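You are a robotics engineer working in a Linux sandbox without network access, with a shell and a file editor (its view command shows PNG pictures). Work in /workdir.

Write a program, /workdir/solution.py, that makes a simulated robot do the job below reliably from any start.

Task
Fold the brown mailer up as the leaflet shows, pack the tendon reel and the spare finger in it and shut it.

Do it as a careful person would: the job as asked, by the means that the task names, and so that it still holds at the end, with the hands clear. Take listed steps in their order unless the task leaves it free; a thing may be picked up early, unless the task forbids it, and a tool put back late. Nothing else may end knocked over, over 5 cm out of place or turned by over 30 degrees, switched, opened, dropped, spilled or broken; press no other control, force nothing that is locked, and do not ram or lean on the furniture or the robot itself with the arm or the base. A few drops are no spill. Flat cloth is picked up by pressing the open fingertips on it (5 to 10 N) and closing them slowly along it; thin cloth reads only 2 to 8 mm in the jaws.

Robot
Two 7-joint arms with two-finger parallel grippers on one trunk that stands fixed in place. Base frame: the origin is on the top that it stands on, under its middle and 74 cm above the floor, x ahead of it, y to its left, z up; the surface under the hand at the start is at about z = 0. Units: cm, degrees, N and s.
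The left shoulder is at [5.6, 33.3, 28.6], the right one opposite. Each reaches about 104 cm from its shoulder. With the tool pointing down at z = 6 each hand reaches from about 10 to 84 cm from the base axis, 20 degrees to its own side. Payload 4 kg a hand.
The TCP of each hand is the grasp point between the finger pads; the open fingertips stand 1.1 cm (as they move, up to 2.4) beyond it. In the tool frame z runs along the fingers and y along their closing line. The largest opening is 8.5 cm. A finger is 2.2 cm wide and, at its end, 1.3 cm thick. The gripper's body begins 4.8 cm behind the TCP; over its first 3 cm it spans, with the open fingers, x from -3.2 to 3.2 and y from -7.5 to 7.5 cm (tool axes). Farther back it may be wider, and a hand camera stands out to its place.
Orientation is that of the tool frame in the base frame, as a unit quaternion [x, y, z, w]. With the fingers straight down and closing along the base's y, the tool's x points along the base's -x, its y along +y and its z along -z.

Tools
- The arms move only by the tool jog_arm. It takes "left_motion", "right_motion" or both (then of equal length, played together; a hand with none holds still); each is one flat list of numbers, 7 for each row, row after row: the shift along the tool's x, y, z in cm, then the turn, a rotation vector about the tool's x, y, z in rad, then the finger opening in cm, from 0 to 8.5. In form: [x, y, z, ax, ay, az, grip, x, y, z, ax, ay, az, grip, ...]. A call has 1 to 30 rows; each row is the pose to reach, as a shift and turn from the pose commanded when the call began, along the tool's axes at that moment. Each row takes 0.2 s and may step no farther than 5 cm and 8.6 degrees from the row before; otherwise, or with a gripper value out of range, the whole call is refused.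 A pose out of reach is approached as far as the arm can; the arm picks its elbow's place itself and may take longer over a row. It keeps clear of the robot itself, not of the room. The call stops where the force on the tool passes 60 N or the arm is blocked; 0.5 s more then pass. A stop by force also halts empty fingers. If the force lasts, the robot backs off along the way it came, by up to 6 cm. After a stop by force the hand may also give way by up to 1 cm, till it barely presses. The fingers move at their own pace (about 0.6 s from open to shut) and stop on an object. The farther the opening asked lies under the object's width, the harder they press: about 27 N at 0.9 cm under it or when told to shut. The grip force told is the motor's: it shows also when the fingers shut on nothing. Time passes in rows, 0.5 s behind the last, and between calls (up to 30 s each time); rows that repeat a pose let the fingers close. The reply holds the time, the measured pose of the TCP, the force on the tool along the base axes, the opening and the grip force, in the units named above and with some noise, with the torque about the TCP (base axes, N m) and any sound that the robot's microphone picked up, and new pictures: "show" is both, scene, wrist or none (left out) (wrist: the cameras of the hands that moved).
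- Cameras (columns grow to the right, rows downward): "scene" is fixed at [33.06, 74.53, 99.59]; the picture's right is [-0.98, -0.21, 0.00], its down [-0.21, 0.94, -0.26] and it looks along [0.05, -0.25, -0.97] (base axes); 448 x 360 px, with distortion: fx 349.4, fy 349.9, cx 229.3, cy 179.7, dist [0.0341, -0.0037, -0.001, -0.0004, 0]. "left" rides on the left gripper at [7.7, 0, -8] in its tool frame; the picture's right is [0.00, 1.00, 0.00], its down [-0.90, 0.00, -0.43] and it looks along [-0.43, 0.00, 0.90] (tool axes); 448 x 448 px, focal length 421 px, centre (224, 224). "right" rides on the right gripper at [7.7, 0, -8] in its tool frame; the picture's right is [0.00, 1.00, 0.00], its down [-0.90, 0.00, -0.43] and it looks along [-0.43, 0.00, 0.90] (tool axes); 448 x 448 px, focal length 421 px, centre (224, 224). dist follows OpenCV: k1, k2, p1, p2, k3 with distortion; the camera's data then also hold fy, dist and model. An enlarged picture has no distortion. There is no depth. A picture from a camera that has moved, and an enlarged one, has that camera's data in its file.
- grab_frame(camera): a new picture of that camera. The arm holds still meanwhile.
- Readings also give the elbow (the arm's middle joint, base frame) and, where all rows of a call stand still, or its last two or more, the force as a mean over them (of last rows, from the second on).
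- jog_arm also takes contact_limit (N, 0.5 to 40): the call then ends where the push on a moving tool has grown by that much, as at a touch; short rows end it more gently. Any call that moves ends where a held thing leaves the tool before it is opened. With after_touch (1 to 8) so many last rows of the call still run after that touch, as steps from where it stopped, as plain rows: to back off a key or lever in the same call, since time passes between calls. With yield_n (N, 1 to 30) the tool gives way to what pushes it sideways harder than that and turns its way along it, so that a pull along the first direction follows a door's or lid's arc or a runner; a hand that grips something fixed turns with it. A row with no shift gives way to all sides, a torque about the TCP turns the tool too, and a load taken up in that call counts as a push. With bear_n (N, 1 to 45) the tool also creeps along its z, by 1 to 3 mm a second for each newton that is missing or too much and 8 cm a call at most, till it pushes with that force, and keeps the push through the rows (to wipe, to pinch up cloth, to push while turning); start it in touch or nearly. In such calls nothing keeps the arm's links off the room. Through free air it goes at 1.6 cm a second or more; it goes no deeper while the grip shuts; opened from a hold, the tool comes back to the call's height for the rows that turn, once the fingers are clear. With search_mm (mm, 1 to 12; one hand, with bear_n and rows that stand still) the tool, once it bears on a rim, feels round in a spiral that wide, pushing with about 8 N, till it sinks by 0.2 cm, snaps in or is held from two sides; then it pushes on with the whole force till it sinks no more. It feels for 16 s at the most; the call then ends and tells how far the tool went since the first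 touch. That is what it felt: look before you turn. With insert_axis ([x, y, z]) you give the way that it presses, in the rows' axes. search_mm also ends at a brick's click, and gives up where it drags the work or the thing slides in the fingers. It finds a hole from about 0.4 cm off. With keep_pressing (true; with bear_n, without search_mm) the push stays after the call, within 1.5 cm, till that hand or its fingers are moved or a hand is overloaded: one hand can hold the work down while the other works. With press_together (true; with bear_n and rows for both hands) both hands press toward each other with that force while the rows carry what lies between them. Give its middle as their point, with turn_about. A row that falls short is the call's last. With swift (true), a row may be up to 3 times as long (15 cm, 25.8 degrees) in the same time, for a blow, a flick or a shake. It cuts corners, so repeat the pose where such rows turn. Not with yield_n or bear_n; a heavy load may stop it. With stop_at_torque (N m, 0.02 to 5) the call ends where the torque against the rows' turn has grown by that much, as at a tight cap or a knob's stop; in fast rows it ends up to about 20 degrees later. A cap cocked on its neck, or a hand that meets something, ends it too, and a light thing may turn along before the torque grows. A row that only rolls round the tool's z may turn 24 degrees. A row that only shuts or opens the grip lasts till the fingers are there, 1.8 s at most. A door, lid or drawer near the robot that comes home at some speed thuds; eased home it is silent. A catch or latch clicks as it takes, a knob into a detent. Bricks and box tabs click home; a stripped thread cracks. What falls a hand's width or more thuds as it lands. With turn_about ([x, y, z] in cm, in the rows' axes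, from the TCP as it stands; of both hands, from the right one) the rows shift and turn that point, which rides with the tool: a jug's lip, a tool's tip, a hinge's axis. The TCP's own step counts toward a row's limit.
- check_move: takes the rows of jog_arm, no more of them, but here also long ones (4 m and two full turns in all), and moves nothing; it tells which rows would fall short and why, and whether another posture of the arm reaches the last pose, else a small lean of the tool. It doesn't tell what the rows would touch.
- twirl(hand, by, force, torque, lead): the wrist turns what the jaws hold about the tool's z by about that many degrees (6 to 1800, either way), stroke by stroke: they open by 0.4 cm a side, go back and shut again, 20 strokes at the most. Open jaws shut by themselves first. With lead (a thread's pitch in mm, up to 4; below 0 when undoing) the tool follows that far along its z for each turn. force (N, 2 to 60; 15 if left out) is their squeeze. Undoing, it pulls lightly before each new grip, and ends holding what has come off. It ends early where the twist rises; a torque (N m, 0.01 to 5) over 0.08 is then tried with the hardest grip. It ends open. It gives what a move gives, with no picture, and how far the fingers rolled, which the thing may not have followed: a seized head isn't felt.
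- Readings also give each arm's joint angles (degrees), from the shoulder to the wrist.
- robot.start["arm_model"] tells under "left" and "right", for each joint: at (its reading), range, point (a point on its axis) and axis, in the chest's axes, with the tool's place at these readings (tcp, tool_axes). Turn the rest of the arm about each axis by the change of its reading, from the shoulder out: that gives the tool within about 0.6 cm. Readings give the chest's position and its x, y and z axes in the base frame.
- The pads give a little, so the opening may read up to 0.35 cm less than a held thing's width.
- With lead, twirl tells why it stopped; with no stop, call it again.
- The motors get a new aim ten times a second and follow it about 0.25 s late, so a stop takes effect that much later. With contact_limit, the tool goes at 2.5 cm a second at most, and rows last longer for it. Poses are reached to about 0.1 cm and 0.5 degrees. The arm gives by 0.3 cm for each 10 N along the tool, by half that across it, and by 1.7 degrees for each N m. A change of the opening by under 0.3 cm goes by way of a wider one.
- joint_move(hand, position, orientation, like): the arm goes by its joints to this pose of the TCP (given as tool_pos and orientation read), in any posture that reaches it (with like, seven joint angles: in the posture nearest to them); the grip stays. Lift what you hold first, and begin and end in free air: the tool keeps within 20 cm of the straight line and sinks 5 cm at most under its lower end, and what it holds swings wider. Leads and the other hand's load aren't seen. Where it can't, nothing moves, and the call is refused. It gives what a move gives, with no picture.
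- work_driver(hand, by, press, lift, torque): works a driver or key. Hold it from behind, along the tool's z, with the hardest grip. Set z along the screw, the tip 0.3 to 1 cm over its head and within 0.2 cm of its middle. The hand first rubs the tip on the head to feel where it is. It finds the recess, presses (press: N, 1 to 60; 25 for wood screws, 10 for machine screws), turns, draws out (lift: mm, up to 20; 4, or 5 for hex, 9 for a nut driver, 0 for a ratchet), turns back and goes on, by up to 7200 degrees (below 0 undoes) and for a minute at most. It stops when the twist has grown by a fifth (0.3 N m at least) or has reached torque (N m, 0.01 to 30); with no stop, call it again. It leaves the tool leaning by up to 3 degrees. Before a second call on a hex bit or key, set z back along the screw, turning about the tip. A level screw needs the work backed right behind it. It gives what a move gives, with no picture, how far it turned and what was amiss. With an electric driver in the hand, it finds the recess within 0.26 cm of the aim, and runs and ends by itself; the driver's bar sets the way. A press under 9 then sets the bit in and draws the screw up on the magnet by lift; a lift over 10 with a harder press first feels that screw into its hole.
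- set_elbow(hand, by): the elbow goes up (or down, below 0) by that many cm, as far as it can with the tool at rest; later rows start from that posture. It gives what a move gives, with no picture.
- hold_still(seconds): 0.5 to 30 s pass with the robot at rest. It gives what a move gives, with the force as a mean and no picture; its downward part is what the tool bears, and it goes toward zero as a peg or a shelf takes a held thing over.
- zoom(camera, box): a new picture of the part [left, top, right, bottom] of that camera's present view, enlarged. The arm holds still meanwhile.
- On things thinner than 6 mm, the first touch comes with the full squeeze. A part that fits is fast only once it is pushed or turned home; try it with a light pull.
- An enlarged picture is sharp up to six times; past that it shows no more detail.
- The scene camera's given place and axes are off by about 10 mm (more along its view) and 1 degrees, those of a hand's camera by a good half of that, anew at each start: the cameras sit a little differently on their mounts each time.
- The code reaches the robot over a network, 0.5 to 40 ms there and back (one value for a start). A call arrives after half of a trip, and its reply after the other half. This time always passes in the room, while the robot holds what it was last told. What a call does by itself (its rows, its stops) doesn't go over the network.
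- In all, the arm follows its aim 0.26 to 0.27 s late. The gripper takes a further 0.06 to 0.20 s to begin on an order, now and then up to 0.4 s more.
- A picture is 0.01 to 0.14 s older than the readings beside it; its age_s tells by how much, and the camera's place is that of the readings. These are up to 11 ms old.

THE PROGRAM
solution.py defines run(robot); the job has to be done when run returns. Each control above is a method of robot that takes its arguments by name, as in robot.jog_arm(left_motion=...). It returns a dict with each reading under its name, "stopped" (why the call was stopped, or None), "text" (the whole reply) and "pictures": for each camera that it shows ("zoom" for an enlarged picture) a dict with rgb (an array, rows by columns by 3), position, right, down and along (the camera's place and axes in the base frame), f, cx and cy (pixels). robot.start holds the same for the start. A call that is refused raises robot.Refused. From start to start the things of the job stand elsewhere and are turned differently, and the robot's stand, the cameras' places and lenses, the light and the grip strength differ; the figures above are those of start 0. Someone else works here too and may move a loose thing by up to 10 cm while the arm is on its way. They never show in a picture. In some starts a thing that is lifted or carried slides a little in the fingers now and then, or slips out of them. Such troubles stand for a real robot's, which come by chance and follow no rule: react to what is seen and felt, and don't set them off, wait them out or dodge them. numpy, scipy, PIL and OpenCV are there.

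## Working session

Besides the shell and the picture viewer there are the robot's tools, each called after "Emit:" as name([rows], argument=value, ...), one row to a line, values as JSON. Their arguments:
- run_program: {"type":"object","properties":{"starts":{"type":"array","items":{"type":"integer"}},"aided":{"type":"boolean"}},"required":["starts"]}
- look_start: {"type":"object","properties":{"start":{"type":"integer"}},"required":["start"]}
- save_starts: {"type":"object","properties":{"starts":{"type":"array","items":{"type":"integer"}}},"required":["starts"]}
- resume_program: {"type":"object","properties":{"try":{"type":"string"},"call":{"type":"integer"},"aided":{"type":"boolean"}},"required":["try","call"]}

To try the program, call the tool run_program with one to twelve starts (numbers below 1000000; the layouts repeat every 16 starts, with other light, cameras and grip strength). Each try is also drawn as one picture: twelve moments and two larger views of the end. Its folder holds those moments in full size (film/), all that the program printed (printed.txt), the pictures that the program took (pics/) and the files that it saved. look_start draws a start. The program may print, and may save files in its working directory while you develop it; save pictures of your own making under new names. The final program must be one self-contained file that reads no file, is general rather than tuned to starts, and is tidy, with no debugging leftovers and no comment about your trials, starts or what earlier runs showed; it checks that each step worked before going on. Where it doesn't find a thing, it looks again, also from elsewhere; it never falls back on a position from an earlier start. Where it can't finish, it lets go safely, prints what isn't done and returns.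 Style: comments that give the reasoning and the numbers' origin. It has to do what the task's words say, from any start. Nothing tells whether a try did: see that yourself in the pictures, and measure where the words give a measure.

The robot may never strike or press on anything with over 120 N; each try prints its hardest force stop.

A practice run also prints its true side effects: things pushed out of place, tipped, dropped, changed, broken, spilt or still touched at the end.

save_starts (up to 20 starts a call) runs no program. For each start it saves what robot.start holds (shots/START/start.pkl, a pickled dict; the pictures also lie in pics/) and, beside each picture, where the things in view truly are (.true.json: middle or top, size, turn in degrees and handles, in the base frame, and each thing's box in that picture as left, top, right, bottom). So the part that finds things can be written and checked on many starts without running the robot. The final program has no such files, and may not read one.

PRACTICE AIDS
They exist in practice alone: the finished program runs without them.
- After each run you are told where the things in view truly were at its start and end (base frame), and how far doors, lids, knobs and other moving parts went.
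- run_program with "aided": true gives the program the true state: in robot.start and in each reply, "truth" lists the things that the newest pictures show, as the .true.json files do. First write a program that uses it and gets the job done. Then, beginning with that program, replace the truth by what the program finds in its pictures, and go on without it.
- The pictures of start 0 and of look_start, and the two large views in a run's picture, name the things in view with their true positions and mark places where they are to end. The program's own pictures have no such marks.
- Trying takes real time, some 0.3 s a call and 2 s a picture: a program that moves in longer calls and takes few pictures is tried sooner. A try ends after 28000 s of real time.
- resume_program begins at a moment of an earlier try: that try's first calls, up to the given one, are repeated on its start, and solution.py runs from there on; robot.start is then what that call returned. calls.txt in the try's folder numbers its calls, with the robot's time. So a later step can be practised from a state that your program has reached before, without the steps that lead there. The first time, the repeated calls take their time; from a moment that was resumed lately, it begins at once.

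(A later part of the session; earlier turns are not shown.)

```bash
cd /workdir && sed -n 1,300p src/g_job.py
```

```text
# ---------------------------------------------------------------------------- holding and sliding the card

class Holding(Looking):
    def __init__(self, robot):
        super().__init__(robot)
        self.folds = {}                   # the angles that the steps so far were meant to leave
        self.anchor = None                # the holder's pose and the site when it first touched
        self.false_alarms = 0

    def moved_meanwhile(self, hands=HANDS):
        """Whether a glance before touching the card called for a proper look, which is then done."""
        if self.false_alarms or not self.card_has_moved(hands):
            self.false_alarms = 0
            return False
        before = self.site
        self.find_card()
        self.false_alarms = site_distance(self.site, before) < 1.5
        return True

    def take_hold(self, hand, hold, force):
        arms = self.arms
        pose = placed(self.site, hold.pose)
        if hold.kind in ('pinch', 'lid'):
            astride = backed_off(placed(self.site, hold.hover), -7)
            if arms.move(hand, [astride], contact_limit=5):
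                raise Trouble('a finger met the edge that it was to pass')
            arms.move(hand, [pose._replace(grip=3.5)] + [pose] * 5)
            self.anchor, self.held = (pose, self.site), (hand, hold)
            if not 0.08 < arms.pose(hand).grip < 0.7:
                raise Trouble('the jaws did not shut on the card')
            if hold.kind == 'pinch':
                self.seen = {**self.seen, 'front wall': 90}
        else:
            arms.move(hand, [pose._replace(p=pose.p + Z * 0.7)], stride=1.5)
            if not arms.touch(hand, -1.3 * Z, 2.5):
                raise Trouble('nothing to hold down where the card should be')
            self.anchor, self.held, self.seen = (arms.pose(hand), self.site), (hand, hold), {**self.seen, 'base': 0}
            arms.keep_pressing(hand, force)
            self.even_out(hand, force)
        self.follow_holder()

    def even_out(self, hand, force):
        """The arm twists under load: share the push between both tips and take out any drag."""
        arms = self.arms
        for _ in range(3):
            pose, push, aim = arms.pose(hand), arms.force(hand), arms.aim[hand]
            tip = pose.p + pose.R[:, 2] * tip_z(pose.grip)
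            axis = unit(np.cross(pose.R[:, 1], Z))
            torque = (arms.torque(hand) - np.cross(tip - pose.p, push)) @ axis
            if abs(torque) < 0.8 * force and norm(push[:2]) < 0.15 * force:
                break
            turn = rot(axis, torque * 0.02)                       # the wrist gives 0.017 degrees per N cm
            evened = Pose(tip + turn @ (aim.p - tip) + push * [1, 1, 0] / 35, turn @ aim.R, aim.grip)
            arms.keep_pressing(hand, force, evened)

    def follow_holder(self):
        """The card goes with the fingers that hold it, which give a little under load."""
        (then, site), now = self.anchor, self.arms.pose(self.held[0])
        turn = wrap(heading(now.R @ then.R.T @ X))
        tips = [pose.p + pose.R[:, 2] * tip_z(now.grip) for pose in (then, now)]
        centre = tips[1] + rot(Z, turn) @ (site * [1, 1, 0] - tips[0])
        self.site = np.array([*centre[:2], site[2] + turn])

    def let_go(self):
        if not self.held:
            return
        arms, (hand, hold) = self.arms, self.held
        arms.settle(hand)
        if hold.kind in ('pinch', 'lid'):
            arms.move(hand, [arms.aim[hand]._replace(grip=3.5)] * 3 + [backed_off(placed(self.site, hold.hover), -7)] * 2)
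            if hold.kind == 'pinch' and not locked(self.seen):
                self.seen = {**self.seen, 'front wall': 73}       # it springs back until a side holds it
        else:
            arms.bear(hand, [arms.aim[hand]] * 6, 2.5)            # ease off first, or the card is flicked along
            self.follow_holder()
            arms.shift(hand, Z * 1.5, stride=0.5)
        self.held = None
        arms.move(hand, [placed(self.site, hold.hover)], stride=2)

    def slide(self, slides, goal):
        """Draw the card to another site, taking a new hold wherever the last one runs out."""
        arms, route, holds, k = self.arms, slides.route(goal), slides.holds, 0
        poses = placed(route[:, None], stacked([hold.pose for hold in holds]))
        margin = {hand: np.transpose([slides.hold_margin(hand, hold, route) for hold in holds]) for hand in HANDS}
        while k < len(route) - 1:
            options = []
            for hand in HANDS:
                least = np.minimum.accumulate(margin[hand][k:])
                options += [(run - 1, min(least[run - 1, j], 3) - holds[j].pose.R[2, 2] * 4, hand, j)
                            for j, run in enumerate((least > 0.1).sum(0)) if run > 1]
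            if not options:
                raise Trouble('no hand can slide the card any further')
            run, _, hand, j = max(options)
            self.let_go()
            way = [Pose(poses.p[i, j], poses.R[i, j], OPEN) for i in range(k, k + run + 1)]
            if not self.travel(hand, placed(self.site, holds[j].hover), then=way):
                raise Trouble('no free way to the card')
            if k == 0 and self.moved_meanwhile([hand]):
                raise Trouble('the card has been moved')
            self.take_hold(hand, holds[j], 8)
            # Aim at the planned sites, whatever the hold has done to the card.
            aim = arms.aim[hand]
            grasp = Pose(to_local(self.site, aim.p), rot(Z, -self.site[2]) @ aim.R, aim.grip)
            rows = [placed(site, grasp) for site in route[k + run:k:-3][::-1]]
            if slides.pinched:
                arms.move(hand, [row._replace(p=row.p + Z * 0.1) for row in rows] + rows[-1:])
            else:
                arms.bear(hand, [aim._replace(p=row.p) for row in rows], 8, stride=0.5)
            self.follow_holder()
            self.let_go()
            k += run


# ---------------------------------------------------------------------------- bending

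class Bending(Holding):
    def press_edge(self, hand, beside, out, push):
        """Slide a fingertip along the table until it presses on the card's edge.

        The card is 2.4 mm thick and the arm finds its aim to 1 mm, so the tip's height is set by
        force: it bears lightly on the table, where the arm gives 1 cm for 33 N.
        """
        arms = self.arms
        arms.move(hand, [beside._replace(p=beside.p + Z * 0.6)], stride=1.5)
        if not arms.touch(hand, -1.0 * Z, 2.5):                   # beyond the table's edge: go by the known height
            overhangs = self.room.table.depth(beside.p + beside.R[:, 2] * 2.4) < -3
            arms.move(hand, shifted([beside], Z * (-0.3 if overhangs else 0.03)))
            arms.bear(hand, [arms.aim[hand]] * 14, push, -out)
            return True
        table = arms.pose(hand).p[2]
        lightly = min(0.5 * push, 4)
        arms.shift(hand, Z * (arms.force(hand)[2] - lightly) / 33)
        arms.shift(hand, -out * 0.8, stride=0.4)
        for attempt in range(6):
            force, above = arms.force(hand), arms.pose(hand).p[2] - table
            if above > CARD / 2:
                return False
            # More than this, and the push might all be the table's friction.
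            if attempt and 0.8 < force[2] < push and force @ out > max(0.6 * force[2] + 0.3 * push, 0.7 * push):
                return True
            rise = (force[2] - lightly) / 33 - max(above, 0) * (force[2] < 0.8)
            arms.bear(hand, [arms.aim[hand]._replace(p=arms.aim[hand].p + Z * rise)] * 10, push, -out)
        return True

    def start_flap(self, hand, lift, beside):
        """Lift a flat flap by its edge until it stays a little above the table.

        Returns where the tool met the edge, or None if the edge slipped off.
        """
        arms, turn = self.arms, rot(Z, self.site[2])
        out = turn @ lift.out
        pressing = self.press_edge(hand, beside, out, lift.push)
        felt, edge, carried = arms.pose(hand), arms.aim[hand], False
        if pressing:
            give = lift.push / 22                                 # arm and card give 1 cm for 22 N
            arc = [edge._replace(p=edge.p + out * give + turn @ swung(
                       lift, {name: share * angle for name, angle in lift.top.items()}, give))
                   for share in np.r_[np.arange(0.04, 0.6, 0.05), 0.7, 0.85, 1, 1, 1]]
            if lift.panel != 'tuck flap':
                arms.bear(hand, arc, lift.push, -out)
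            else:                                                 # a constant push would buckle the lid
                arms.move(hand, arc)
            carried = norm(arms.force(hand)) > 2
            arms.move(hand, [*arc[-4:-8:-1], arc[-7]._replace(p=arc[-7].p + out * (give + 2.2))])
        arms.move(hand, [beside._replace(p=felt.p + out * 1.8 + Z * 0.7)])
        arms.settle(hand)
        return felt.p if carried else None

    def wall_path(self, step, hand, path):
        """Start a wall that lies flat, and return the rest of its stroke from where the edge is felt."""
        arms, lift, front = self.arms, LIFTS[step.subject], step.subject == 'front wall'
        out, offset = rot(Z, self.site[2]) @ lift.out, 0
        if not is_begun(lift, step.before):
            # The lid may be up even though it slipped off, and then the finger would pass under it.
            felts = (self.start_flap(hand, lift, path[1]) for _ in range(4 if front else 1))
            felt = next((felt for felt in felts if felt is not None), None)
            if felt is None:
                raise Trouble('the edge slipped off the finger')
            offset = felt - path[2].p
        elif front or swung(lift, {**step.before, 'base': 0})[2] > 5.5:
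            return path[4:]
        # Take the edge anew, now well up on the finger.
        path[7] = path[7]._replace(p=path[7].p + out * 0.3)
        arms.move(hand, shifted(path[4:8], offset), stride=2.5)
        arms.bear(hand, [arms.aim[hand]] * 9, 0.7 * lift.push, -out)
        return shifted(path[8:], offset + out * ((arms.aim[hand].p - path[7].p - offset) @ out + 0.3))

    def raise_side(self, step, hand, path):
        """The holder tilts the card about the far side's crease meanwhile."""
        arms, holder = self.arms, OTHER[hand]
        out, level = rot(Z, self.site[2]) @ X * SIGN[step.subject], arms.aim[holder]
        tilt = self.site * [1, 1, 0] - out * HALF_X, rot(np.cross(out, Z), SIDE_TILT)
        path, offset = [swivelled(pose, *tilt) for pose in path], 0
        arms.move(holder, [swivelled(level, *tilt)] * 2, swing=1)
        arms.move(hand, [path[1]], stride=1.5)
        if side_point(step.subject, self.seen)[1] < 1.2:          # still flat: feel for its edge
            arms.bear(hand, [arms.aim[hand]] * 12, 3.5, -out)
            offset = out * np.clip((arms.aim[hand].p - path[2].p) @ out + 0.2, -1, 1)
        stopped = arms.move(hand, shifted(path[3:], offset))
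        arms.move(holder, [level] * 2, swing=1)
        return stopped

    def roll_side(self, hand, path):
        """If the tab has not clicked, take the side higher up and drag it down again while the jaws shut."""
        arms, clicks, bottom = self.arms, self.arms.clicks, path[-5]
        again = [(0, 1.1)] * 4 + [(1, 1.1), (2.2, 1.1), (2.2, 1.1)] + [(2.2 - 0.2 * k, max(0.9 - 0.15 * k, 0)) for k in range(12)]
        stopped = arms.move(hand, path[2:-4])
        for _ in range(3):
            if not stopped and arms.clicks == clicks:
                stopped = arms.move(hand, [Pose(bottom.p + Z * up, bottom.R, grip) for up, grip in again])
        return stopped or arms.move(hand, path[-4:])

    def bend(self, step, plan):
        arms, hand = self.arms, plan.worker
        path = [placed(self.site, pose) for pose in plan.stroke]
        if step.kind == 'wall':
            path = self.wall_path(step, hand, path)
        elif step.kind != 'side' and arms.move(hand, [path[1]], contact_limit=5):
            raise Trouble('a finger met the card too early')
        step.stroked = True
        if step.kind == 'wall':
            stopped = arms.move(hand, path)
        elif step.kind == 'side':
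            stopped = self.raise_side(step, hand, path)
        elif step.kind == 'roll':
            stopped = self.roll_side(hand, path)
        elif step.kind == 'square':
            arms.touch(hand, -1.7 * Z, 3)
            arms.bear(hand, shifted([path[2]] * 4 + path[3:-2] + [path[-3]] * 3, arms.aim[hand].p - path[2].p), 10)
            stopped = arms.move(hand, path[-2:], stride=0.5)
        elif step.kind == 'seat':
            arms.touch(hand, -1.4 * Z, 3)
            arms.bear(hand, [arms.aim[hand]] * 14, min(15 + 8 * len(step.tried), 45))
            stopped = arms.move(hand, path[3:], stride=0.5)
        elif step.kind == 'upright':
            # Near 150 degrees the ears come up against the sides; from there on it takes force and time.
            lowest = np.argmin([pose.p[2] for pose in path])
            arms.move(hand, path[2:lowest])
            arms.bear(hand, [arms.aim[hand]] * 60, 35)
            stopped = arms.move(hand, path[lowest:])
        else:
            stopped = arms.move(hand, path[2:])
        self.seen = {**self.seen, **{name: angle for name, angle in step.bent.items() if angle != step.before.get(name)}}
        if self.held:
            self.follow_holder()
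        if stopped:
            raise Trouble(stopped)


# ---------------------------------------------------------------------------- packing

class Packing(Bending):
    def __init__(self, robot):
        super().__init__(robot)
        self.carried = None               # (item, hand, the pose that it was picked up in)
        self.left_at = None               # where an item last left the jaws
        self.packed = []

    def picks(self, item, hand, strokes, card_dots):
        """For each stroke, the best pose to pick an item up in and its margin."""
        sites, found = self.lying[item] + np.outer(item.yaws, Z), []
        self.mind(set(self.lying) - {item})
        for *_, pose in strokes:
            poses = placed(sites, Pose(pose.p - (*item.place, OVER_FLOOR), pose.R, np.full(len(sites), min(pose.grip + 3.2, OPEN))))
            margin = np.minimum(*(comfort(self.room, hand, poses._replace(p=poses.p + Z * up), 0) for up in (0, 9))) + 0.7
            goal, merit = polar(hand, placed(self.site, pose))[5], np.full(len(sites), -99.)
            for k in np.nonzero(margin > 0)[0]:
                above = [picked(poses, k)._replace(p=poses.p[k] + Z * up) for up in (0, 3, 6, 9)]
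                margin[k] = min(margin[k], *(2 * hand_gap(pose, card_dots) - 0.8 for pose in above))
                merit[k] = min(margin[k], 2.5) - abs(polar(hand, above[0])[5] - goal) / 200
            found.append((picked(poses, merit.argmax()), margin[merit.argmax()]))
        self.mind(self.lying)
        return found

    def is_holding(self, item, hand):
        return abs(self.arms.pose(hand).grip - item.size[1]) < 0.65

    def pick(self, item, hand, stroke):
        """Look once more from just above, since the item may have been moved; then take it and lift it."""
        arms = self.arms
        for _ in range(5):
            before, [(pose, margin)] = self.lying[item], self.picks(item, hand, [stroke], self.card_dots())
            if margin < 0 or not self.travel(hand, pose._replace(p=pose.p + Z * 9), then=[pose]):
                raise Trouble(f'the {hand} hand cannot get at the {item.name}')
            site, match = find_item([self.view(hand)], item, self.room.table, before)
            self.note(item, site) if match > 0.7 else self.locate(item)
            [(pose, margin)] = self.picks(item, hand, [stroke], self.card_dots())
            if margin > 0 and norm(pose.p + Z * 9 - arms.pose(hand).p) < 2 and norm(rotvec(pose.R.T @ arms.pose(hand).R)) < 0.2:
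                break
        else:
            raise Trouble(f'the {item.name} keeps being moved')
        arms.move(hand, shifted([pose], Z * 9) + shifted([pose], Z * 3))
        if arms.move(hand, [pose], contact_limit=4):
            raise Trouble(f'a finger came down on the {item.name}')
        arms.grip(hand, item.size[1] - SQUEEZE)
        if not self.is_holding(item, hand):
            raise Trouble(f'the jaws missed the {item.name}')
        half = np.array(item.size) / 2
```

```bash
cd /workdir && sed -n 300,600p src/g_job.py; cat dev/x7.py; cat build
```

```text
        half = np.array(item.size) / 2
        balls = to_world(self.lying[item], np.linspace(half[1] - half[0], half[0] - half[1], 5)[:, None] * X + half[2] * Z)
        arms.loads[hand] = np.column_stack([(balls - pose.p) @ pose.R, np.full(5, half[1] + 0.4)])
        self.carried = item, hand, arms.aim[hand]
        self.note(item, None)
        if arms.shift(hand, Z * 4, stride=1) or not self.is_holding(item, hand):
            raise Trouble(f'the {item.name} slipped out')

    def set_down(self, pose):
        """Lower what is carried to a pose, then on until it or the hand touches, and let go."""
        arms, (item, hand, _) = self.arms, self.carried
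        if arms.move(hand, [pose._replace(grip=item.size[1] - SQUEEZE)], contact_limit=4) and arms.pose(hand).p[2] > pose.p[2] + 1.2:
            arms.shift(hand, Z * 3)
            raise Trouble(f'the {item.name} met something on its way down')
        if not self.is_holding(item, hand):
            raise Trouble(f'the {item.name} slipped out')
        arms.touch(hand, Z * (pose.p[2] - OVER_FLOOR - 0.2 - arms.pose(hand).p[2]), 1.5)
        arms.loads, self.carried, self.left_at = {}, None, arms.pose(hand).p
        arms.shift(hand, Z * 0.1)
        arms.grip(hand, item.size[1] + 0.8)
        arms.shift(hand, Z * 10, stride=2)

    def set_aside(self, item, swept):
        """Take an item to a free spot of the table, well away from these points."""
        strokes = pack_step(item, {}).prepare().strokes
        _, hand, k = max((min(margin, 2.5) - lean_of(pose.R) / 50, hand, k) for hand in HANDS
                         for k, (pose, margin) in enumerate(self.picks(item, hand, strokes, self.card_dots())))
        stroke = strokes[k]
        self.pick(item, hand, stroke)
        spots = level_grid((15, 0), 75, 3).reshape(-1, 3)
        spots = spots[(self.room.table.depth(spots) > 7) & (self.room.gap(spots + Z) > 7)]
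        sites = np.concatenate([spots + Z * yaw for yaw in range(0, 360, 45)])
        poses = placed(sites, Pose(stroke[-1].p - (*item.place, 0), stroke[-1].R, np.full(len(sites), item.size[1] - SQUEEZE)))
        away = spatial.KDTree(swept[:, :2]).query(sites[:, :2])[0]
        merit = (np.interp(away, [0, 9, 22], [0, 60, 73]) + np.interp(comfort(self.room, hand, poses), [0, 0.7, 2], [-99, 0, 15])
                 + np.minimum(self.room.table.depth(poses.p), 12) - 0.15 * norm(poses.p - self.arms.pose(hand).p)
                 + np.minimum(poses.p[:, 0], 15) + np.minimum(norm((sites - SHOULDER[OTHER[hand]])[:, :2]), 30))   # not behind the trunk, nor under the other arm
        for k in np.argsort(-merit)[:40:8]:
            pose = picked(poses, k)
            if self.travel(hand, pose._replace(p=pose.p + Z * 7), then=[pose]):
                self.set_down(pose)
                return self.locate(item, self.left_at)
        raise Trouble(f'no free way to set the {item.name} aside')

    def pack(self, step, plan):
        item, hand = step.subject, plan.worker
        self.pick(item, hand, plan.stroke)
        for _ in range(3):
            path = [placed(self.site, pose._replace(grip=item.size[1] - SQUEEZE)) for pose in plan.stroke]
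            if not self.travel(hand, path[0], then=path):
                raise Trouble('no free way to the box')
            if not self.moved_meanwhile([hand]):
                break
        self.set_down(path[-1])

    def is_packed(self, item):
        """Look into the box.  If the item is not there, it is looked for on the table."""
        views = []
        for _ in range(2):
            spot = to_world(self.site, (*item.place, 1.7))
            views += self.look_at_spot(spot, 30, views, 2.5)
            site, match = find_item(views[-1:], item, None, spot) if views else (spot, 0)
            if match > 0.55 and (abs(to_local(self.site, site * [1, 1, 0]))[:2] < (HALF_X - 2, HALF_Y - 0.5)).all():
                return True
        return False


# ---------------------------------------------------------------------------- the job

class Job(Packing):
    def slides(self, tight):
        """Until the front wall stands, the card is as good as flat."""
        return Slides(self.room, self.site, self.folds and {**self.seen, 'base': 0, 'front wall': 88}, tight)

    def in_the_way(self, slides, cell):
        """The points that the card sweeps on its way to a site, and the items near them."""
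        swept = to_world(slides.route(cell)[:, None], slides.rim).reshape(-1, 3)
        return swept, [item for item, site in self.lying.items() if norm((swept - site)[:, :2]).min() < 13]

    def clear_the_way(self, steps, wanted):
        """Set aside the items that keep the card from a site for the first of these steps.  Returns those."""
        self.arms.refresh()
        self.mind([])
        slides = self.slides(tight=True)
        cell = better_site(self.room, slides, steps, wanted)
        swept, items = (None, []) if cell is None else self.in_the_way(slides, cell)
        self.mind(self.lying)
        for item in items:
            self.set_aside(item, swept)
        return items

    def make_room(self, steps):
        """In tight quarters: look further, move the items, and at last make do with a narrow margin."""
        for these, wanted in ((steps, 0.9), (steps[:1], 0.25)):
            if self.reposition(these, wanted, True) or (self.lying and self.clear_the_way(these, wanted) and self.reposition(these, wanted, True)):
                return
        if steps[0].kind == 'pack':
            self.set_aside(steps[0].subject, self.card_dots())    # to where it is easier to pick up
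        steps[0].barred.clear()

    def reposition(self, steps, wanted=0.9, tight=False):
        """Slide the card to a site that suits these steps, if there is one."""
        self.arms.refresh()
        slides = self.slides(tight)
        self.rate_picks(steps, raised_dots({}))
        cell = better_site(self.room, slides, steps, wanted, self.lying.values() if steps[0].kind == 'pack' else ())
        if cell is not None and slides.cost[cell] > 0:
            for item in self.in_the_way(slides, cell)[1]:
                before = self.lying[item]
                self.locate(item, insist=False)                   # the card itself may hide it
                if norm((self.lying[item] - before)[:2]) > 1:
                    raise Trouble(f'the {item.name} has been moved')
            self.slide(slides, cell)
            self.find_card()
        return cell is not None

    def rate_picks(self, steps, card_dots):
        """A way to set an item in the box is only as good as the pick that it needs."""
        for step in steps:
            if step.kind == 'pack':
                step.limit = {hand: np.minimum([3 * margin for _, margin in self.picks(step.subject, hand, step.prepare().strokes, card_dots)], 3)
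                              for hand in HANDS}

    def choose(self, steps):
        """The ways to do the first of these steps, after sliding the card if it has none where it lies."""
        step = steps[0]
        if step.kind != 'pack':                                   # until then the items are in the way of some sites
            steps = list(itertools.takewhile(lambda later: later.kind != 'pack', steps))

        def options():
            self.rate_picks([step], self.card_dots())
            return list(itertools.islice(plans(self.room, step, self.site, self.held), 0, 24, 6))

        found = [] if any(site_distance(self.site, site) < 3 for site in step.barred) else options()
        if found and found[0].margin >= 0.8:
            return found
        self.let_go()
        if not (self.reposition(steps) or found):
            self.make_room(steps)
        return options()

    def get_ready(self, plan):
        """Bring both hands to the start of a plan, if there is a way, without a new hold being taken yet."""
        holder, start = OTHER[plan.worker], placed(self.site, plan.stroke[0])
        if self.held and self.held[0] == holder and self.held[1] is plan.hold and self.try_flights([(plan.worker, start)]):
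            return True
        self.let_go()
        if plan.hold is None:
            return self.travel(plan.worker, start, then=[placed(self.site, pose) for pose in plan.stroke])
        return self.meet({plan.worker: start, holder: placed(self.site, plan.hold.hover)})

    def attempt(self, steps):
        """One try at the first of these steps.  Returns whether the hands got as far as doing it."""
        self.pondering_since = None
        for item in LOOKS:
            if item not in self.lying and item not in self.packed:
                self.locate(item, self.left_at)
        step, options = steps[0], self.choose(steps)
        if step.kind == 'pack' and options:
            self.let_go()
            step.tried.append((options[0].worker, options[0].number))
            if len(step.tried) % 3 == 0:
                step.barred.append(self.site)
            self.pack(step, options[0])
            return True
        plan = next(filter(self.get_ready, options), None)
        if plan is None:
            step.barred.append(self.site)
            raise Trouble('no free way to the card' if options else 'no place where the hands can do it')
        if not self.held and self.moved_meanwhile(HANDS if plan.hold else [plan.worker]):
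            return False
        step.tried.append((plan.worker, plan.number))
        if plan.hold and not self.held:
            self.take_hold(OTHER[plan.worker], plan.hold, 25 if plan.hold.kind == 'rim' else 36)
        self.bend(step, plan)
        return True

    def worked(self, step, clicked):
        """Look at what a try has done."""
        if step.kind == 'pack':
            if step.subject not in self.lying and self.is_packed(step.subject):
                self.packed.append(step.subject)
                return True
            self.find_card()
            self.locate(step.subject, self.lying.get(step.subject, self.left_at))
            return False
        if self.held and self.held[1].kind != 'pinch':            # that one serves for many steps, and hides little
            self.let_go()
        self.find_card(step)
        unheard = step.kind in ('roll', 'seat') and not clicked and len(step.tried) < 4
        return step.is_done(self.seen) and not unheard

    def back_off(self):
        """After a mishap: put down what is carried and take both hands off the card."""
        arms = self.arms
        for hand in HANDS:
            arms.settle(hand, True)
        if self.carried:
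            item, hand, taken = self.carried
            self.left_at = arms.pose(hand).p
            if self.is_holding(item, hand) and self.travel(hand, taken._replace(p=taken.p + Z * 6)):
                self.set_down(taken._replace(p=taken.p + Z * OVER_FLOOR))
                self.note(item, self.left_at * [1, 1, 0])
            arms.loads, self.carried = {}, None
        for hand in HANDS:
            if arms.pose(hand).p[2] < 24 and not (self.held and self.held[0] == hand):
                arms.grip(hand, min(arms.pose(hand).grip + 3.5, OPEN))
                arms.move(hand, [backed_off(arms.aim[hand], 7)], stride=1.5)
        self.let_go()

    def recover(self):
        self.pondering_since = None
        for _ in range(2):
            with contextlib.suppress(Trouble):
                return self.back_off()

    def judge(self, step, clicked):
        """A mishap on the way to a look is no reason to give up yet."""
        for _ in range(2):
            try:
                return self.worked(step, clicked)
            except Trouble:
                self.recover()
        return self.worked(step, clicked)

    def mend(self, step):
        """One try at putting right what a step depends on; it may work without."""
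        def as_seen(*names):
            return {**step.before, **{name: round(self.seen[name]) for name in names if name in self.seen}}

        def try_once(helper):
            with contextlib.suppress(Trouble):
                self.do([helper, step], 1)

        if step.kind == 'upright' and not can_take_lid(self.seen):
            try_once(wall_step('back wall', as_seen(*step.touched)))
        if step.kind in ('side', 'roll') and not locked(self.seen) and self.seen['back wall'] < SQUARE:
            try_once(square_step(as_seen('back wall', 'left back ear', 'right back ear', *step.touched)))
        if step.kind == 'roll' and self.seen[f'{step.subject} outer wall'] < 20 and self.seen[f'{step.subject} inner wall'] < 14:
            try_once(side_step(step.subject, 'side', step.before))

    def do(self, steps, tries=10):
        """Try the first of these steps until it is seen to have worked."""
        step, clicks = steps[0], self.arms.clicks
        for count in range(tries):
            if tries > 1:
                self.mend(step)
            # These strokes depend on the shape that a try, or the step before, has left.
            if (step.kind == 'upright' or (count and step.kind in ('wall', 'ear', 'roll', 'seat', 'shut'))
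                    or (step.kind == 'roll' and self.seen[f'{step.subject} outer wall'] < 37)):
                step = step.again(self.seen)
            step.stroked = False
            try:
                if not self.attempt([step, *steps[1:]]):
                    continue
                why = 'it did not stay'
            except Trouble as trouble:
                why = str(trouble)
                self.recover()
            if self.judge(step, self.arms.clicks > clicks):
                self.folds = step.after
                return
            print(f'Trying again to {step.title}: {why}.')
        raise Trouble('it failed time and again')


def run(robot):
    job, steps = Job(robot), leaflet_steps()
    try:
        job.survey()
        while steps:
            job.do(steps)
            steps.pop(0)
        job.rise()
        print('The mailer is folded, packed and shut.')
    except Trouble as trouble:
        print(f'Giving up: {trouble}. Not done:', '; '.join(step.title for step in steps) or 'taking the hands away')
        job.recover()
        with contextlib.suppress(Trouble):
            job.rise()
# fine log of the back wall's stroke
@wrapm(Bending,'wall_path')
def _(old,self,step,hand,path):
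    path=old(self,step,hand,path)
    if step.subject!='back wall': return path
    def show():
        TRUTH_=tfolds(); F=to_local((0,0,self.site[2]),self.arms.force(hand)); p=self.arms.pose(hand); t=to_local(self.site,p.p+p.R[:,2]*2.4)
        log('    tip',t.round(1),'F',F.round(1),' '.join(f'{SHORT(k)}={v:.0f}' for k,v in TRUTH_.items() if abs(v)>1.5 and k!='front wall'))
    self.arms.call('grab_frame',camera='scene'); show()
    for k in range(0,12,2):
        self.arms.move(hand,path[k:k+2]+[path[k+1]]); self.arms.call('grab_frame',camera='scene'); show()
    return path[12:]
#!/bin/sh
# ./build [FLAG=value ...] [dev/xN.py] : src parts + development logging (+ experiment);  ./build final : the program alone
if [ "$1" = final ]; then cat src/[a-g]_*.py > solution.py
else { cat src/[a-g]_*.py; for a in "$@"; do case "$a" in dev/x*.py) ;; *.py) cat "$a";; *) echo "$a";; esac; done; cat dev/log.py; for a in "$@"; do case "$a" in dev/x*.py) cat "$a";; esac; done; } > solution.py; fi
python -m py_compile solution.py
```

```bash
cd /workdir && cat src/c_plan.py
```

```text
# ---------------------------------------------------------------------------- the room

Thing = namedtuple('Thing', 'site size')           # lying on the table: (x, y, yaw) and its box


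def to_local(site, points):
    return (np.asarray(points, float) - [site[0], site[1], 0]) @ rot(Z, site[2])


class Table(namedtuple('Table', 'yaw low high')):
    """Its extent along its own axes; its +Y is towards the wall."""

    def depth(self, points):
        """How far inside its edge."""
        q = to_local((0, 0, self.yaw), points)[..., :2]
        return np.minimum(q - self.low, self.high - q).min(-1)


def box_distance(points, low, high):
    beyond = np.maximum(np.subtract(low, points), points - high)
    return norm(np.maximum(beyond, 0)) + np.minimum(beyond.max(-1), 0)


def rod_distance(points, a, b, radius):
    a, b = np.array(a, float), np.array(b, float)
    along = np.clip((points - a) @ (b - a) / ((b - a) @ (b - a)), 0, 1)
    return norm(points - a - along[..., None] * (b - a)) - radius


class Room:
    """Distance to everything that must not be touched, kept on a grid."""
    CORNER, CELL, SHAPE = (-66, -105, 0), 1.5, (112, 141, 56)

    def __init__(self, table=None, leaflet=None):
        self.table, self.leaflet = table, leaflet
        slabs = [self.distances(self.cells(slice(k, k + 8))) for k in range(0, self.SHAPE[0], 8)]
        self.trunk, self.own, self.furniture = (np.concatenate(parts, dtype='f4') for parts in zip(*slabs))
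        self.set_things([])

    def cells(self, along_x=slice(None), along_z=slice(None)):
        x, y, z = (corner + self.CELL * np.arange(size) for corner, size in zip(self.CORNER, self.SHAPE))
        return np.stack(np.meshgrid(x[along_x], y, z[along_z], indexing='ij'), -1)

    def level_cells(self):
        return self.cells(along_z=slice(1))[:, :, 0]

    def distances(self, p):
        """To the trunk, to the trunk and the arms' columns, and to the furniture."""
        table, leaflet = self.table, self.leaflet
        columns = [rod_distance(p, shoulder - 40 * Z, shoulder, 4.7) for shoulder in SHOULDER.values()]
        trunk = [np.maximum(norm(p[..., :2] + (1.5, 0)) - 4.6, p[..., 2] - 9),    # its foot,
                 box_distance(p, (-12, -3, 8), (8, 3, 13)),                       # its bracket
                 rod_distance(p, (-1, 0, 10), (-22, 0, 75), 3.5)]                 # and its pole
        around = [np.full(p.shape[:-1], 99.)]
        if leaflet is not None:                                                   # an easel leaning back
            q = to_local(leaflet, p)
            around.append(np.maximum(box_distance(q, (-21.3, -9.8, -9), (21.3, 300, 27)),
                                     -(q[..., 1] + 9.8) * 0.87 + q[..., 2] * 0.49))
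        if table is not None:
            # The wall is behind the table.  At either end, a counter of the usual size (90 cm high,
            # 62 deep) may stand against that wall, with jars on it a hand's length from its edge.
            q = to_local((0, 0, table.yaw), p) - [0, table.high[1], 0]
            q[..., 0] = np.maximum(q[..., 0] - table.high[0], table.low[0] - q[..., 0])
            around += [-q[..., 1], box_distance(q, (2.5, -63, -9), (300, 99, 16.5)), box_distance(q, (14, -60, -9), (300, 99, 38))]
        return [np.minimum.reduce(parts) for parts in (trunk, trunk + columns, around)]

    def set_floor(self, seen):
        """Beyond the table's edge the card may only go where the floor was seen: elsewhere another table may abut."""
        self.floor = seen
        barred = ndimage.binary_opening(~seen & (self.table.depth(self.level_cells()) < -3), np.ones((3, 3)))
        gaps = ndimage.distance_transform_edt(~barred) - ndimage.distance_transform_edt(barred)
        self.beyond = np.repeat(self.CELL * gaps[..., None], self.SHAPE[2], -1).astype('f4')

    def set_things(self, things):
        self.around = self.furniture.copy()
        for thing in things:
            q = to_local(thing.site, self.cells(along_z=slice(12)))
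            half = np.array(thing.size) / 2
            near = box_distance(q, -half * [1, 1, 9], half * [1, 1, 2])
            self.around[:, :, :12] = np.minimum(self.around[:, :, :12], near)
        self.grid = np.minimum(self.own, self.around)

    def gap(self, points, grid=None):
        """Interpolated between the cells; OpenCV does that for two axes many times faster than SciPy."""
        x, y, z = (np.clip((np.asarray(points)[..., k].astype('f4').ravel() - self.CORNER[k]) / self.CELL, 0, size - 1.05)
                   for k, size in enumerate(self.SHAPE))
        sheet, width = (self.grid if grid is None else grid).reshape(-1, self.SHAPE[2]), min(len(x), 4096)
        if not width:
            return np.zeros(np.shape(points)[:-1])
        columns, rows = (np.resize(part, (-(-len(x) // width), width)) for part in (z, y + np.floor(x) * self.SHAPE[1]))
        near, far = (cv2.remap(sheet[skip:], columns, rows, cv2.INTER_LINEAR).ravel()[:len(x)] for skip in (0, self.SHAPE[1]))
        return (near + (far - near) * (x - np.floor(x))).reshape(np.shape(points)[:-1])

    def arm_gap(self, balls, first=0):
        """The two balls next to the shoulder are left out: they always overlap its own column."""
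        keep = np.r_[first:len(BALLS) + 5, -3:0]
        return (self.gap(balls[..., keep, :]) - ARM_RADII[keep]).min(-1)


# ---------------------------------------------------------------------------- choosing strokes and sites

def placed(sites, poses):
    """Poses of the mailer frame in the base frame; arrays of sites and of poses broadcast."""
    sites = np.asarray(sites, float)
    turn = rot(Z, sites[..., 2])
    return Pose(apply(turn, poses.p) + sites * [1, 1, 0], turn @ poses.R, poses.grip)


def shifted(poses, by):
    return [pose._replace(p=pose.p + by) for pose in poses]


def picked(poses, *index):
    return Pose(*(part[index] for part in poses))


def comfort(room, hand, poses, spare=1.):
    """Least margin of each pose, to the joints' limits and (less some cm to spare) to the room."""
    ease = posture(hand, poses.p, poses.R)[2]
    fine = ease > 0
    balls = arm_balls(hand, poses.p[fine], poses.R[fine], np.broadcast_to(poses.grip, ease.shape)[fine])[0]
    ease[fine] = np.minimum(ease[fine], room.arm_gap(balls) - spare)
    return ease


def margins(room, step, sites, worker, wanted=0.):
    """Margins of a step's strokes and of its holds at each site; over 3 cm is as good as any.

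    Whatever has fallen below the wanted margin is not looked at any further.
    """
    strokes = np.tile(np.minimum(3 * step.stroke_room, step.limit[worker]), (len(sites), 1))
    for key in range(step.keys.p.shape[1]):
        i, j = np.nonzero(strokes > wanted)
        strokes[i, j] = np.minimum(strokes[i, j], comfort(room, worker, placed(sites[i], picked(step.keys, j, key))))
    if step.kind == 'wall':                                       # it begins at table height: best not at the table's edge
        beside = placed(sites[:, None], picked(step.keys, slice(None), 1))
        support = room.table.depth(beside.p + beside.R[..., 2] * 2.4)
        strokes = np.minimum(strokes, 0.4 + np.maximum(abs(support + 1) - 2.2, 0))
    if not step.may_hold:
        return strokes, np.full((len(sites), 1), 3.)
    holds = np.minimum(3 * step.hold_room, 3) * ((strokes > wanted) @ (2 * step.apart > wanted))
    for poses in (step.hovers, step.hold_poses):
        i, j = np.nonzero(holds > wanted)
        poses = placed(sites[i], picked(poses, j))
        holds[i, j] = np.minimum(holds[i, j], comfort(room, OTHER[worker], poses))
    pressing = np.array([hold.kind in ('base', 'flap') for hold in step.holds])[j]
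    holds[i, j] = np.minimum(holds[i, j], np.where(pressing, room.table.depth(poses.p + poses.R[..., 2] * 2) - 4.5, 3))
    return strokes, holds


def best_margin(room, step, sites, wanted):
    """For each site, the margin of the step's best pair of stroke and hold."""
    best = np.full(len(sites), -9.)
    for worker, k in itertools.product(HANDS, range(0, len(sites), 300)):
        strokes, holds = margins(room, step.prepare(), sites[k:k + 300], worker, wanted)
        for i in np.nonzero((strokes.max(1) > wanted) & (holds.max(1) > wanted))[0]:
            best[k + i] = max(best[k + i], np.minimum(np.minimum(strokes[i, :, None], holds[i]), 2 * step.apart).max())
    return best


Plan = namedtuple('Plan', 'margin worker number stroke hold')


def plans(room, step, site, held=None):
    """The ways to do a step where the mailer lies, best first; `held` is the (hand, hold) in use."""
    @functools.cache
    def working(worker, i):
        poses = placed(site, stacked(step.strokes[i]))
        return comfort(room, worker, poses).min(), arm_balls(worker, *poses)[0][::4]

    options = []
    for worker in HANDS:
        (strokes,), (holds,) = margins(room, step.prepare(), site[None], worker)
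        for i in np.nonzero(strokes > 0)[0]:
            strokes[i] = min(strokes[i], working(worker, i)[0])
        pairs = np.minimum(np.minimum(strokes[:, None], holds), 2 * step.apart)
        merit = pairs + 0.15 * (strokes[:, None] + holds + np.minimum(step.apart, 4)) - step.twist / 60
        merit -= 0.03 * lean_of(step.keys.R[:, 2, None])          # upright is surer
        for hand, number in step.tried:                           # what has failed is likely to fail again
            merit -= (hand == worker) * (0.3 + (np.arange(len(strokes))[:, None] == number))
        if step.may_hold:
            merit -= 0.01 * lean_of(step.hold_poses.R)
            merit += [held is not None and held[0] != worker and held[1] is hold for hold in step.holds]
        options += [(-merit[i, j], pairs[i, j], worker, i, j) for i, j in zip(*np.nonzero(pairs > 0))]
    for _, margin, worker, i, j in sorted(options)[:200]:
        if step.may_hold:
            one, other = working(worker, i)[1], arm_balls(OTHER[worker], *placed(site, step.holds[j].pose))[0]
            links = slice(len(BALLS), None)
            if min(balls_gap(one, ARM_RADII, other[links], LINK_RADII).min(),
                   balls_gap(one[:, links], LINK_RADII, other, ARM_RADII).min()) < 2.5:
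                continue
        yield Plan(margin, worker, i, step.strokes[i], step.holds[j])


class Slides:
    """All the sites that the card can be slid to without brushing anything, and the ways there."""
    CELL, TURN = 1.0, 5

    def __init__(self, room, site, folds, tight=False):
        self.room, reach = room, 47 if tight else 32
        rim = np.concatenate([on_panel(name, along_outline(panel.outline, 3), folds) for name, panel in PANELS.items()])
        self.rim = rim[np.unique((rim / 1.5).round(), axis=0, return_index=True)[1]]
        steps = np.arange(-reach, reach + 1) * self.CELL
        # A flat blank can only be drawn along under the fingertips, which does not turn it.
        turns = np.arange(0, 360, self.TURN) if 'front wall' in folds else [0]
        self.sites = site + np.stack(np.meshgrid(steps, steps, turns, indexing='ij'), -1)
        self.start, self.pinched = np.array(site, float), 'front wall' in folds
        dots, unheld = raised_dots(folds), raised_dots(folds, set(PANELS) - {'front wall'})
        self.holds = [hold for hold in HOLDS if hold.kind in (('pinch',) if self.pinched else ('base', 'flap'))
                      and min(hand_gap(hold.pose._replace(grip=hold.hover.grip), dots, slice(2, None)),
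                              hand_gap(hold.pose, unheld), hand_gap(hold.hover, dots)) > 0.4]
        # A flat flap fits under an arm's column, but is only taken there if it starts there or room is tight.
        flat = self.rim[:, 2] < 0.5
        tight = tight or (flat.any() and self.clearance(self.start, room.own, self.rim[flat]) < 0.15)
        parts = ((room.around, self.rim), (room.beyond, self.rim[self.rim[:, 2] < 3]),
                 (room.own, self.rim[~flat]), (room.trunk if tight else room.own, self.rim[flat]))
        self.tests = [(grid, rim, self.clearance(self.start, grid, rim) - 0.15) for grid, rim in parts if len(rim)]
        free = np.stack([self.is_clear(layer) for layer in np.moveaxis(self.sites, 2, 0)], -1)
        regions = ndimage.label(np.tile(free, 3), np.ones((3, 3, 3)))[0]      # three times round, as yaws wrap
        free = (regions == regions[reach, reach, len(turns)]).reshape(*free.shape[:2], 3, -1).any(2) & free
        free[free] = self.can_hold(self.sites[free])
        index = np.arange(free.size).reshape(free.shape)
        links = []
        for move in itertools.product((-1, 0, 1), repeat=3):
            if move > (0, 0, 0) and abs(move[2]) < len(turns):
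                neighbour = np.roll(index, move, (0, 1, 2))
                both = free & free.flat[neighbour]
                both[[0, -1]] = both[:, [0, -1]] = False
                cost = norm(np.multiply(move, (self.CELL, self.CELL, self.TURN * 0.2)))
                links.append((index[both], neighbour[both], np.full(both.sum(), cost)))
        a, b, cost = map(np.concatenate, zip(*links))
        self.cost, self.previous = dijkstra(sparse.csr_matrix((cost, (a, b)), shape=(free.size,) * 2), False,
                                            index[reach, reach, 0], return_predecessors=True)
        self.coarse = (index[2::3, 2::3, ::2] if len(turns) > 1 else index[::2, ::2]).ravel()
        self.sites = self.sites.reshape(-1, 3)

    def clearance(self, sites, grid=None, rim=None):
        return self.room.gap(to_world(sites[..., None, :], self.rim if rim is None else rim), grid).min(-1)

    def is_clear(self, sites):
        """A card that starts close to something may take a while to get clear."""
        corners = to_world(sites[..., None, :], np.pad(PANELS['base'].outline, ((0, 0), (0, 1))))
        support = self.room.table.depth(corners)
        away = norm((sites - self.start)[..., :2]) + abs(wrap((sites - self.start)[..., 2])) * 0.2
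        free = (support.mean(-1) > 4) | (away < 6)
        for grid, rim, at_start in self.tests:
            free[free] = self.clearance(sites[free], grid, rim) > np.minimum(at_start + 0.08 * away[free], 1.2)
        return free

    def hold_margin(self, hand, hold, sites):
        poses = placed(sites, hold.pose._replace(grip=np.full(len(sites), hold.pose.grip)))
        support = 9 if self.pinched else self.room.table.depth(poses.p + poses.R[..., 2] * 2) - 4.5
        return np.minimum(comfort(self.room, hand, poses), support)

    def can_hold(self, sites):
        found = site_distance(sites, self.start) < 0.1
        for hold, hand in itertools.product(sorted(self.holds, key=lambda hold: hold.pose.R[2, 2]), HANDS):
            if not found.all():
                found[~found] = self.hold_margin(hand, hold, sites[~found]) > 0.8
        return found

    def route(self, goal):
        """Sites along the way to one of self.sites, with the grid's stairs cut off."""
        cells = [goal]
        while self.previous[cells[-1]] >= 0:
            cells.append(self.previous[cells[-1]])
        sites = self.sites[cells[::-1]]
        sites[:, 2] = np.unwrap(sites[:, 2], period=360)
        route, k = [sites[0]], 0
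        while k < len(sites) - 1:
            for j in range(len(sites) - 1, k, -1):
                line = np.linspace(sites[k], sites[j], j - k + 1)[1:]
                if j == k + 1 or (self.is_clear(line).all() and self.can_hold(line).all()):
                    break
            route += list(np.linspace(sites[k], sites[j], 3 * (j - k) + 1)[1:])
            k = j
        return np.array(route)


def site_distance(a, b):
    """Five degrees count as much as a centimetre."""
    change = np.subtract(a, b)
    return np.hypot(norm(change[..., :2]), wrap(change[..., 2]) * 0.2)


def better_site(room, slides, steps, wanted, to_pick=()):
    """The index of the reachable site that suits the longest run of the coming steps, or None.

    The box keeps a hand's width from the points `to_pick`, if it can.
    """
    cells = np.nonzero(np.isfinite(slides.cost))[0]
    cells = cells if len(cells) < 1500 else np.intersect1d(cells, slides.coarse)
    cells = cells[slides.clearance(slides.sites[cells]) > np.clip(slides.clearance(slides.start) - 0.15, 0.5, 1.2)]
    for site in steps[0].barred:
        cells = cells[site_distance(slides.sites[cells], site) > 7]
    for point in to_pick:
        roomy = norm(to_world(slides.sites[cells, None], slides.rim)[..., :2] - point[:2]).min(-1) > 10
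        cells = cells[roomy] if roomy.sum() > 50 else cells
    least, runs = np.full(len(cells), 2.), []
    for step in steps:
        least = np.minimum(least, best_margin(room, step, slides.sites[cells], wanted))
        cells, least = cells[least > wanted], least[least > wanted]
        if not len(cells):
            break
        inland = np.minimum(room.table.depth(slides.sites[cells] * [1, 1, 0]), 10)   # a slip should leave it on the table
        order = np.argsort(slides.cost[cells] * 0.02 - least - 0.08 * inland)
        runs.append(cells[order[:45:3]])
        cells, least = cells[order[:1500]], least[order[:1500]]
    for count in range(len(runs), 0, -1):                         # so far the arms were looked at one by one
        for cell in runs[count - 1]:
            found = (next(plans(room, step, slides.sites[cell]), None) for step in steps[:count])
            if all(plan and plan.margin > wanted for plan in found):
                return cell
    return None


# ---------------------------------------------------------------------------- ways through free air

def polar(hand, pose):
    """A pose as heading and distance from the arm's column, height, lean (2) and roll.

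    The roll is counted as the last joint counts it, so that straight lines in these numbers
    never run through that joint's end.
    """
    offset, axis = pose.p - SHOULDER[hand], pose.R[:, 2]
    lean = lean_of(pose.R) * -axis[:2] / (norm(axis[:2]) + 1e-12)
    straight = leaned(pose.R, lean + 1e-12, -norm(lean))
    elbow, wrist, _ = posture(hand, pose.p, pose.R)
    joint = heading((wrist - elbow) @ pose.R)
    roll = joint + wrap(heading(straight[:, 0]) - heading(offset) - joint)
    return np.array([heading(offset), norm(offset[:2]), pose.p[2], *lean, roll])


def from_polar(hand, rows, grip):
    rows = np.asarray(rows, float)
    p = SHOULDER[hand] * [1, 1, 0] + rot(Z, rows[:, 0])[..., 0] * rows[:, 1:2] + rows[:, 2:3] * Z
    lean = Rotation.from_rotvec(np.radians(np.stack([-rows[:, 4], rows[:, 3], 0 * rows[:, 0]], -1))).as_matrix()
    return Pose(p, lean @ upright(rows[:, 0] + rows[:, 5]), np.full(len(rows), grip))


POLAR_CM = np.array([0.75, 1, 1, 0.5, 0.5, 0.4])                 # what a unit of each is worth as a way


def polar_line(a, b):
    return np.linspace(a, b, int(norm((b - a) * POLAR_CM) / 1.5) + 2)[1:]


def air_route(room, hand, start, goal, other_balls, card_dots, load, over_table, random, until):
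    """Poses from start to goal that keep clear of everything, or None.

    Tried in turn: straight, up and over, tucked in, and (until that processor time) two random trees grown
    towards each other.  `load` are balls (x, y, z, radius) in the tool frame.  Next to its ends a
    way need be no roomier than they are.
    """
    ends = np.array([polar(hand, start), polar(hand, goal)])
    load = np.reshape(load, (-1, 4))

    def gaps(rows):
        poses = from_polar(hand, rows, goal.grip)
        balls, ease = arm_balls(hand, *poses)
        found = [ease + 1.5, room.arm_gap(balls), balls_gap(balls, ARM_RADII, other_balls, ARM_RADII) - 0.5,
                 (balls[..., 2] - ARM_RADII).min(-1) - 0.5, [hand_gap(Pose(*pose), card_dots) for pose in zip(*poses)]]
        if len(load):
            carried = poses.p[:, None] + load[:, :3] @ np.swapaxes(poses.R, -1, -2)
            found += [(room.gap(carried) - load[:, 3]).min(-1), balls_gap(carried, load[:, 3], other_balls, ARM_RADII),
                      balls_gap(carried, load[:, 3], card_dots, np.zeros(len(card_dots)))]
        if over_table:
            found.append(room.table.depth(poses.p) - 2.5)
        return np.transpose(found)

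    at_ends = gaps(ends)
    if at_ends[1, 2] < -0.5:                                      # the other arm is where this one is to go
        return None

    def free_run(a, b):
        """The rows from a towards b, as far as they are free."""
        rows = polar_line(a, b)
        away = norm((rows[:, None] - ends) * POLAR_CM)
        wanted = np.minimum((at_ends + 0.05 * away[..., None]).min(1), 1.6) - 0.15
        return rows[np.logical_and.accumulate((gaps(rows) >= wanted).all(1))]

    def is_free(a, b):
        return len(free_run(a, b)) == len(polar_line(a, b))

    def grown():
        trees = [[[end]] for end in ends]                         # each node is its way from the root
        for k in itertools.takewhile(lambda _: time.process_time() < until, range(300)):
            aim = ends[random.integers(2)] + (random.normal(size=6) * [30, 12, 6, 16, 16, 50] + [0, 0, 14, 0, 0, 0]) * random.random()
            met = []
            for tree in trees[::(-1) ** k]:
                way = min(tree, key=lambda way: norm((way[-1] - aim) * POLAR_CM))
                run = free_run(way[-1], aim)
                if not len(run):
                    break
                tree.append(way + [run[-1]])
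                met.append(tree[-1])
                if len(met) == 2 and np.allclose(run[-1], aim):
                    there, back = met[::(-1) ** k]
                    return there + back[-2::-1]
                aim = run[-1]
        return None

    simple = [ends] + [[ends[0], *(np.r_[end[:2], max(end[2], height), end[3:]] for end in ends), ends[1]]
                       for height in (ends[:, 2].max() + 3, 20, 28, 36)]
    simple += [[ends[0], np.r_[ends[0, :2], 38, ends[0, 3:]], *((end[0], distance, 38, 0, 0, roll) for end in ends),
                np.r_[ends[1, :2], 38, ends[1, 3:]], ends[1]] for distance, roll in ((28, 90), (28, -90), (21, 90), (21, -90))]
    corners = next((way for way in map(np.array, simple) if all(map(is_free, way, way[1:]))), None)
    corners = grown() if corners is None else corners
    if corners is None:
        return None
    rows, k = [], 0
    while k < len(corners) - 1:                                   # leave out the corners that are not needed
        j = next(j for j in range(len(corners) - 1, k, -1) if j == k + 1 or is_free(corners[k], corners[j]))
        rows, k = rows + list(polar_line(corners[k], corners[j])), j
    return [Pose(*pose) for pose in zip(*from_polar(hand, rows, goal.grip))]


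def resting_poses(room, hand, near, avoid):
    """High, upright poses for an idle hand that keep clear of these arm balls, nearest first."""
    now, headings = polar(hand, near), np.arange(-150, 151, 12)
    tucked = from_polar(hand, list(itertools.product(headings, (16, 22, 30), [38], [0], [0], (-90, 0, 90))), near.grip)
    walled = headings[comfort(room, hand, tucked).reshape(len(headings), -1).max(1) < 0]
    headings = [aim for aim in headings if not ((walled - now[0]) * (walled - aim) < 0).any()]
    rows = np.array(list(itertools.product(headings, (30, 38, 46, 54), (27, 34), [0], [0], (-90, 0, 90))))
    poses = from_polar(hand, rows, near.grip)
    balls = arm_balls(hand, *poses)[0]
    margin = np.minimum(comfort(room, hand, poses), balls_gap(balls[:, None], ARM_RADII, avoid, ARM_RADII).min(1) / 2.5)
    cost = norm((rows - now) * POLAR_CM) - 12 * np.minimum(margin, 4) + 25 * (rows[:, 0] * SIGN[hand] > 100)   # beyond the trunk's pole
    return [Pose(*(part[k] for part in poses)) for k in np.argsort(cost) if margin[k] > np.clip(margin.max() - 0.2, 0.3, 1.5)]
```

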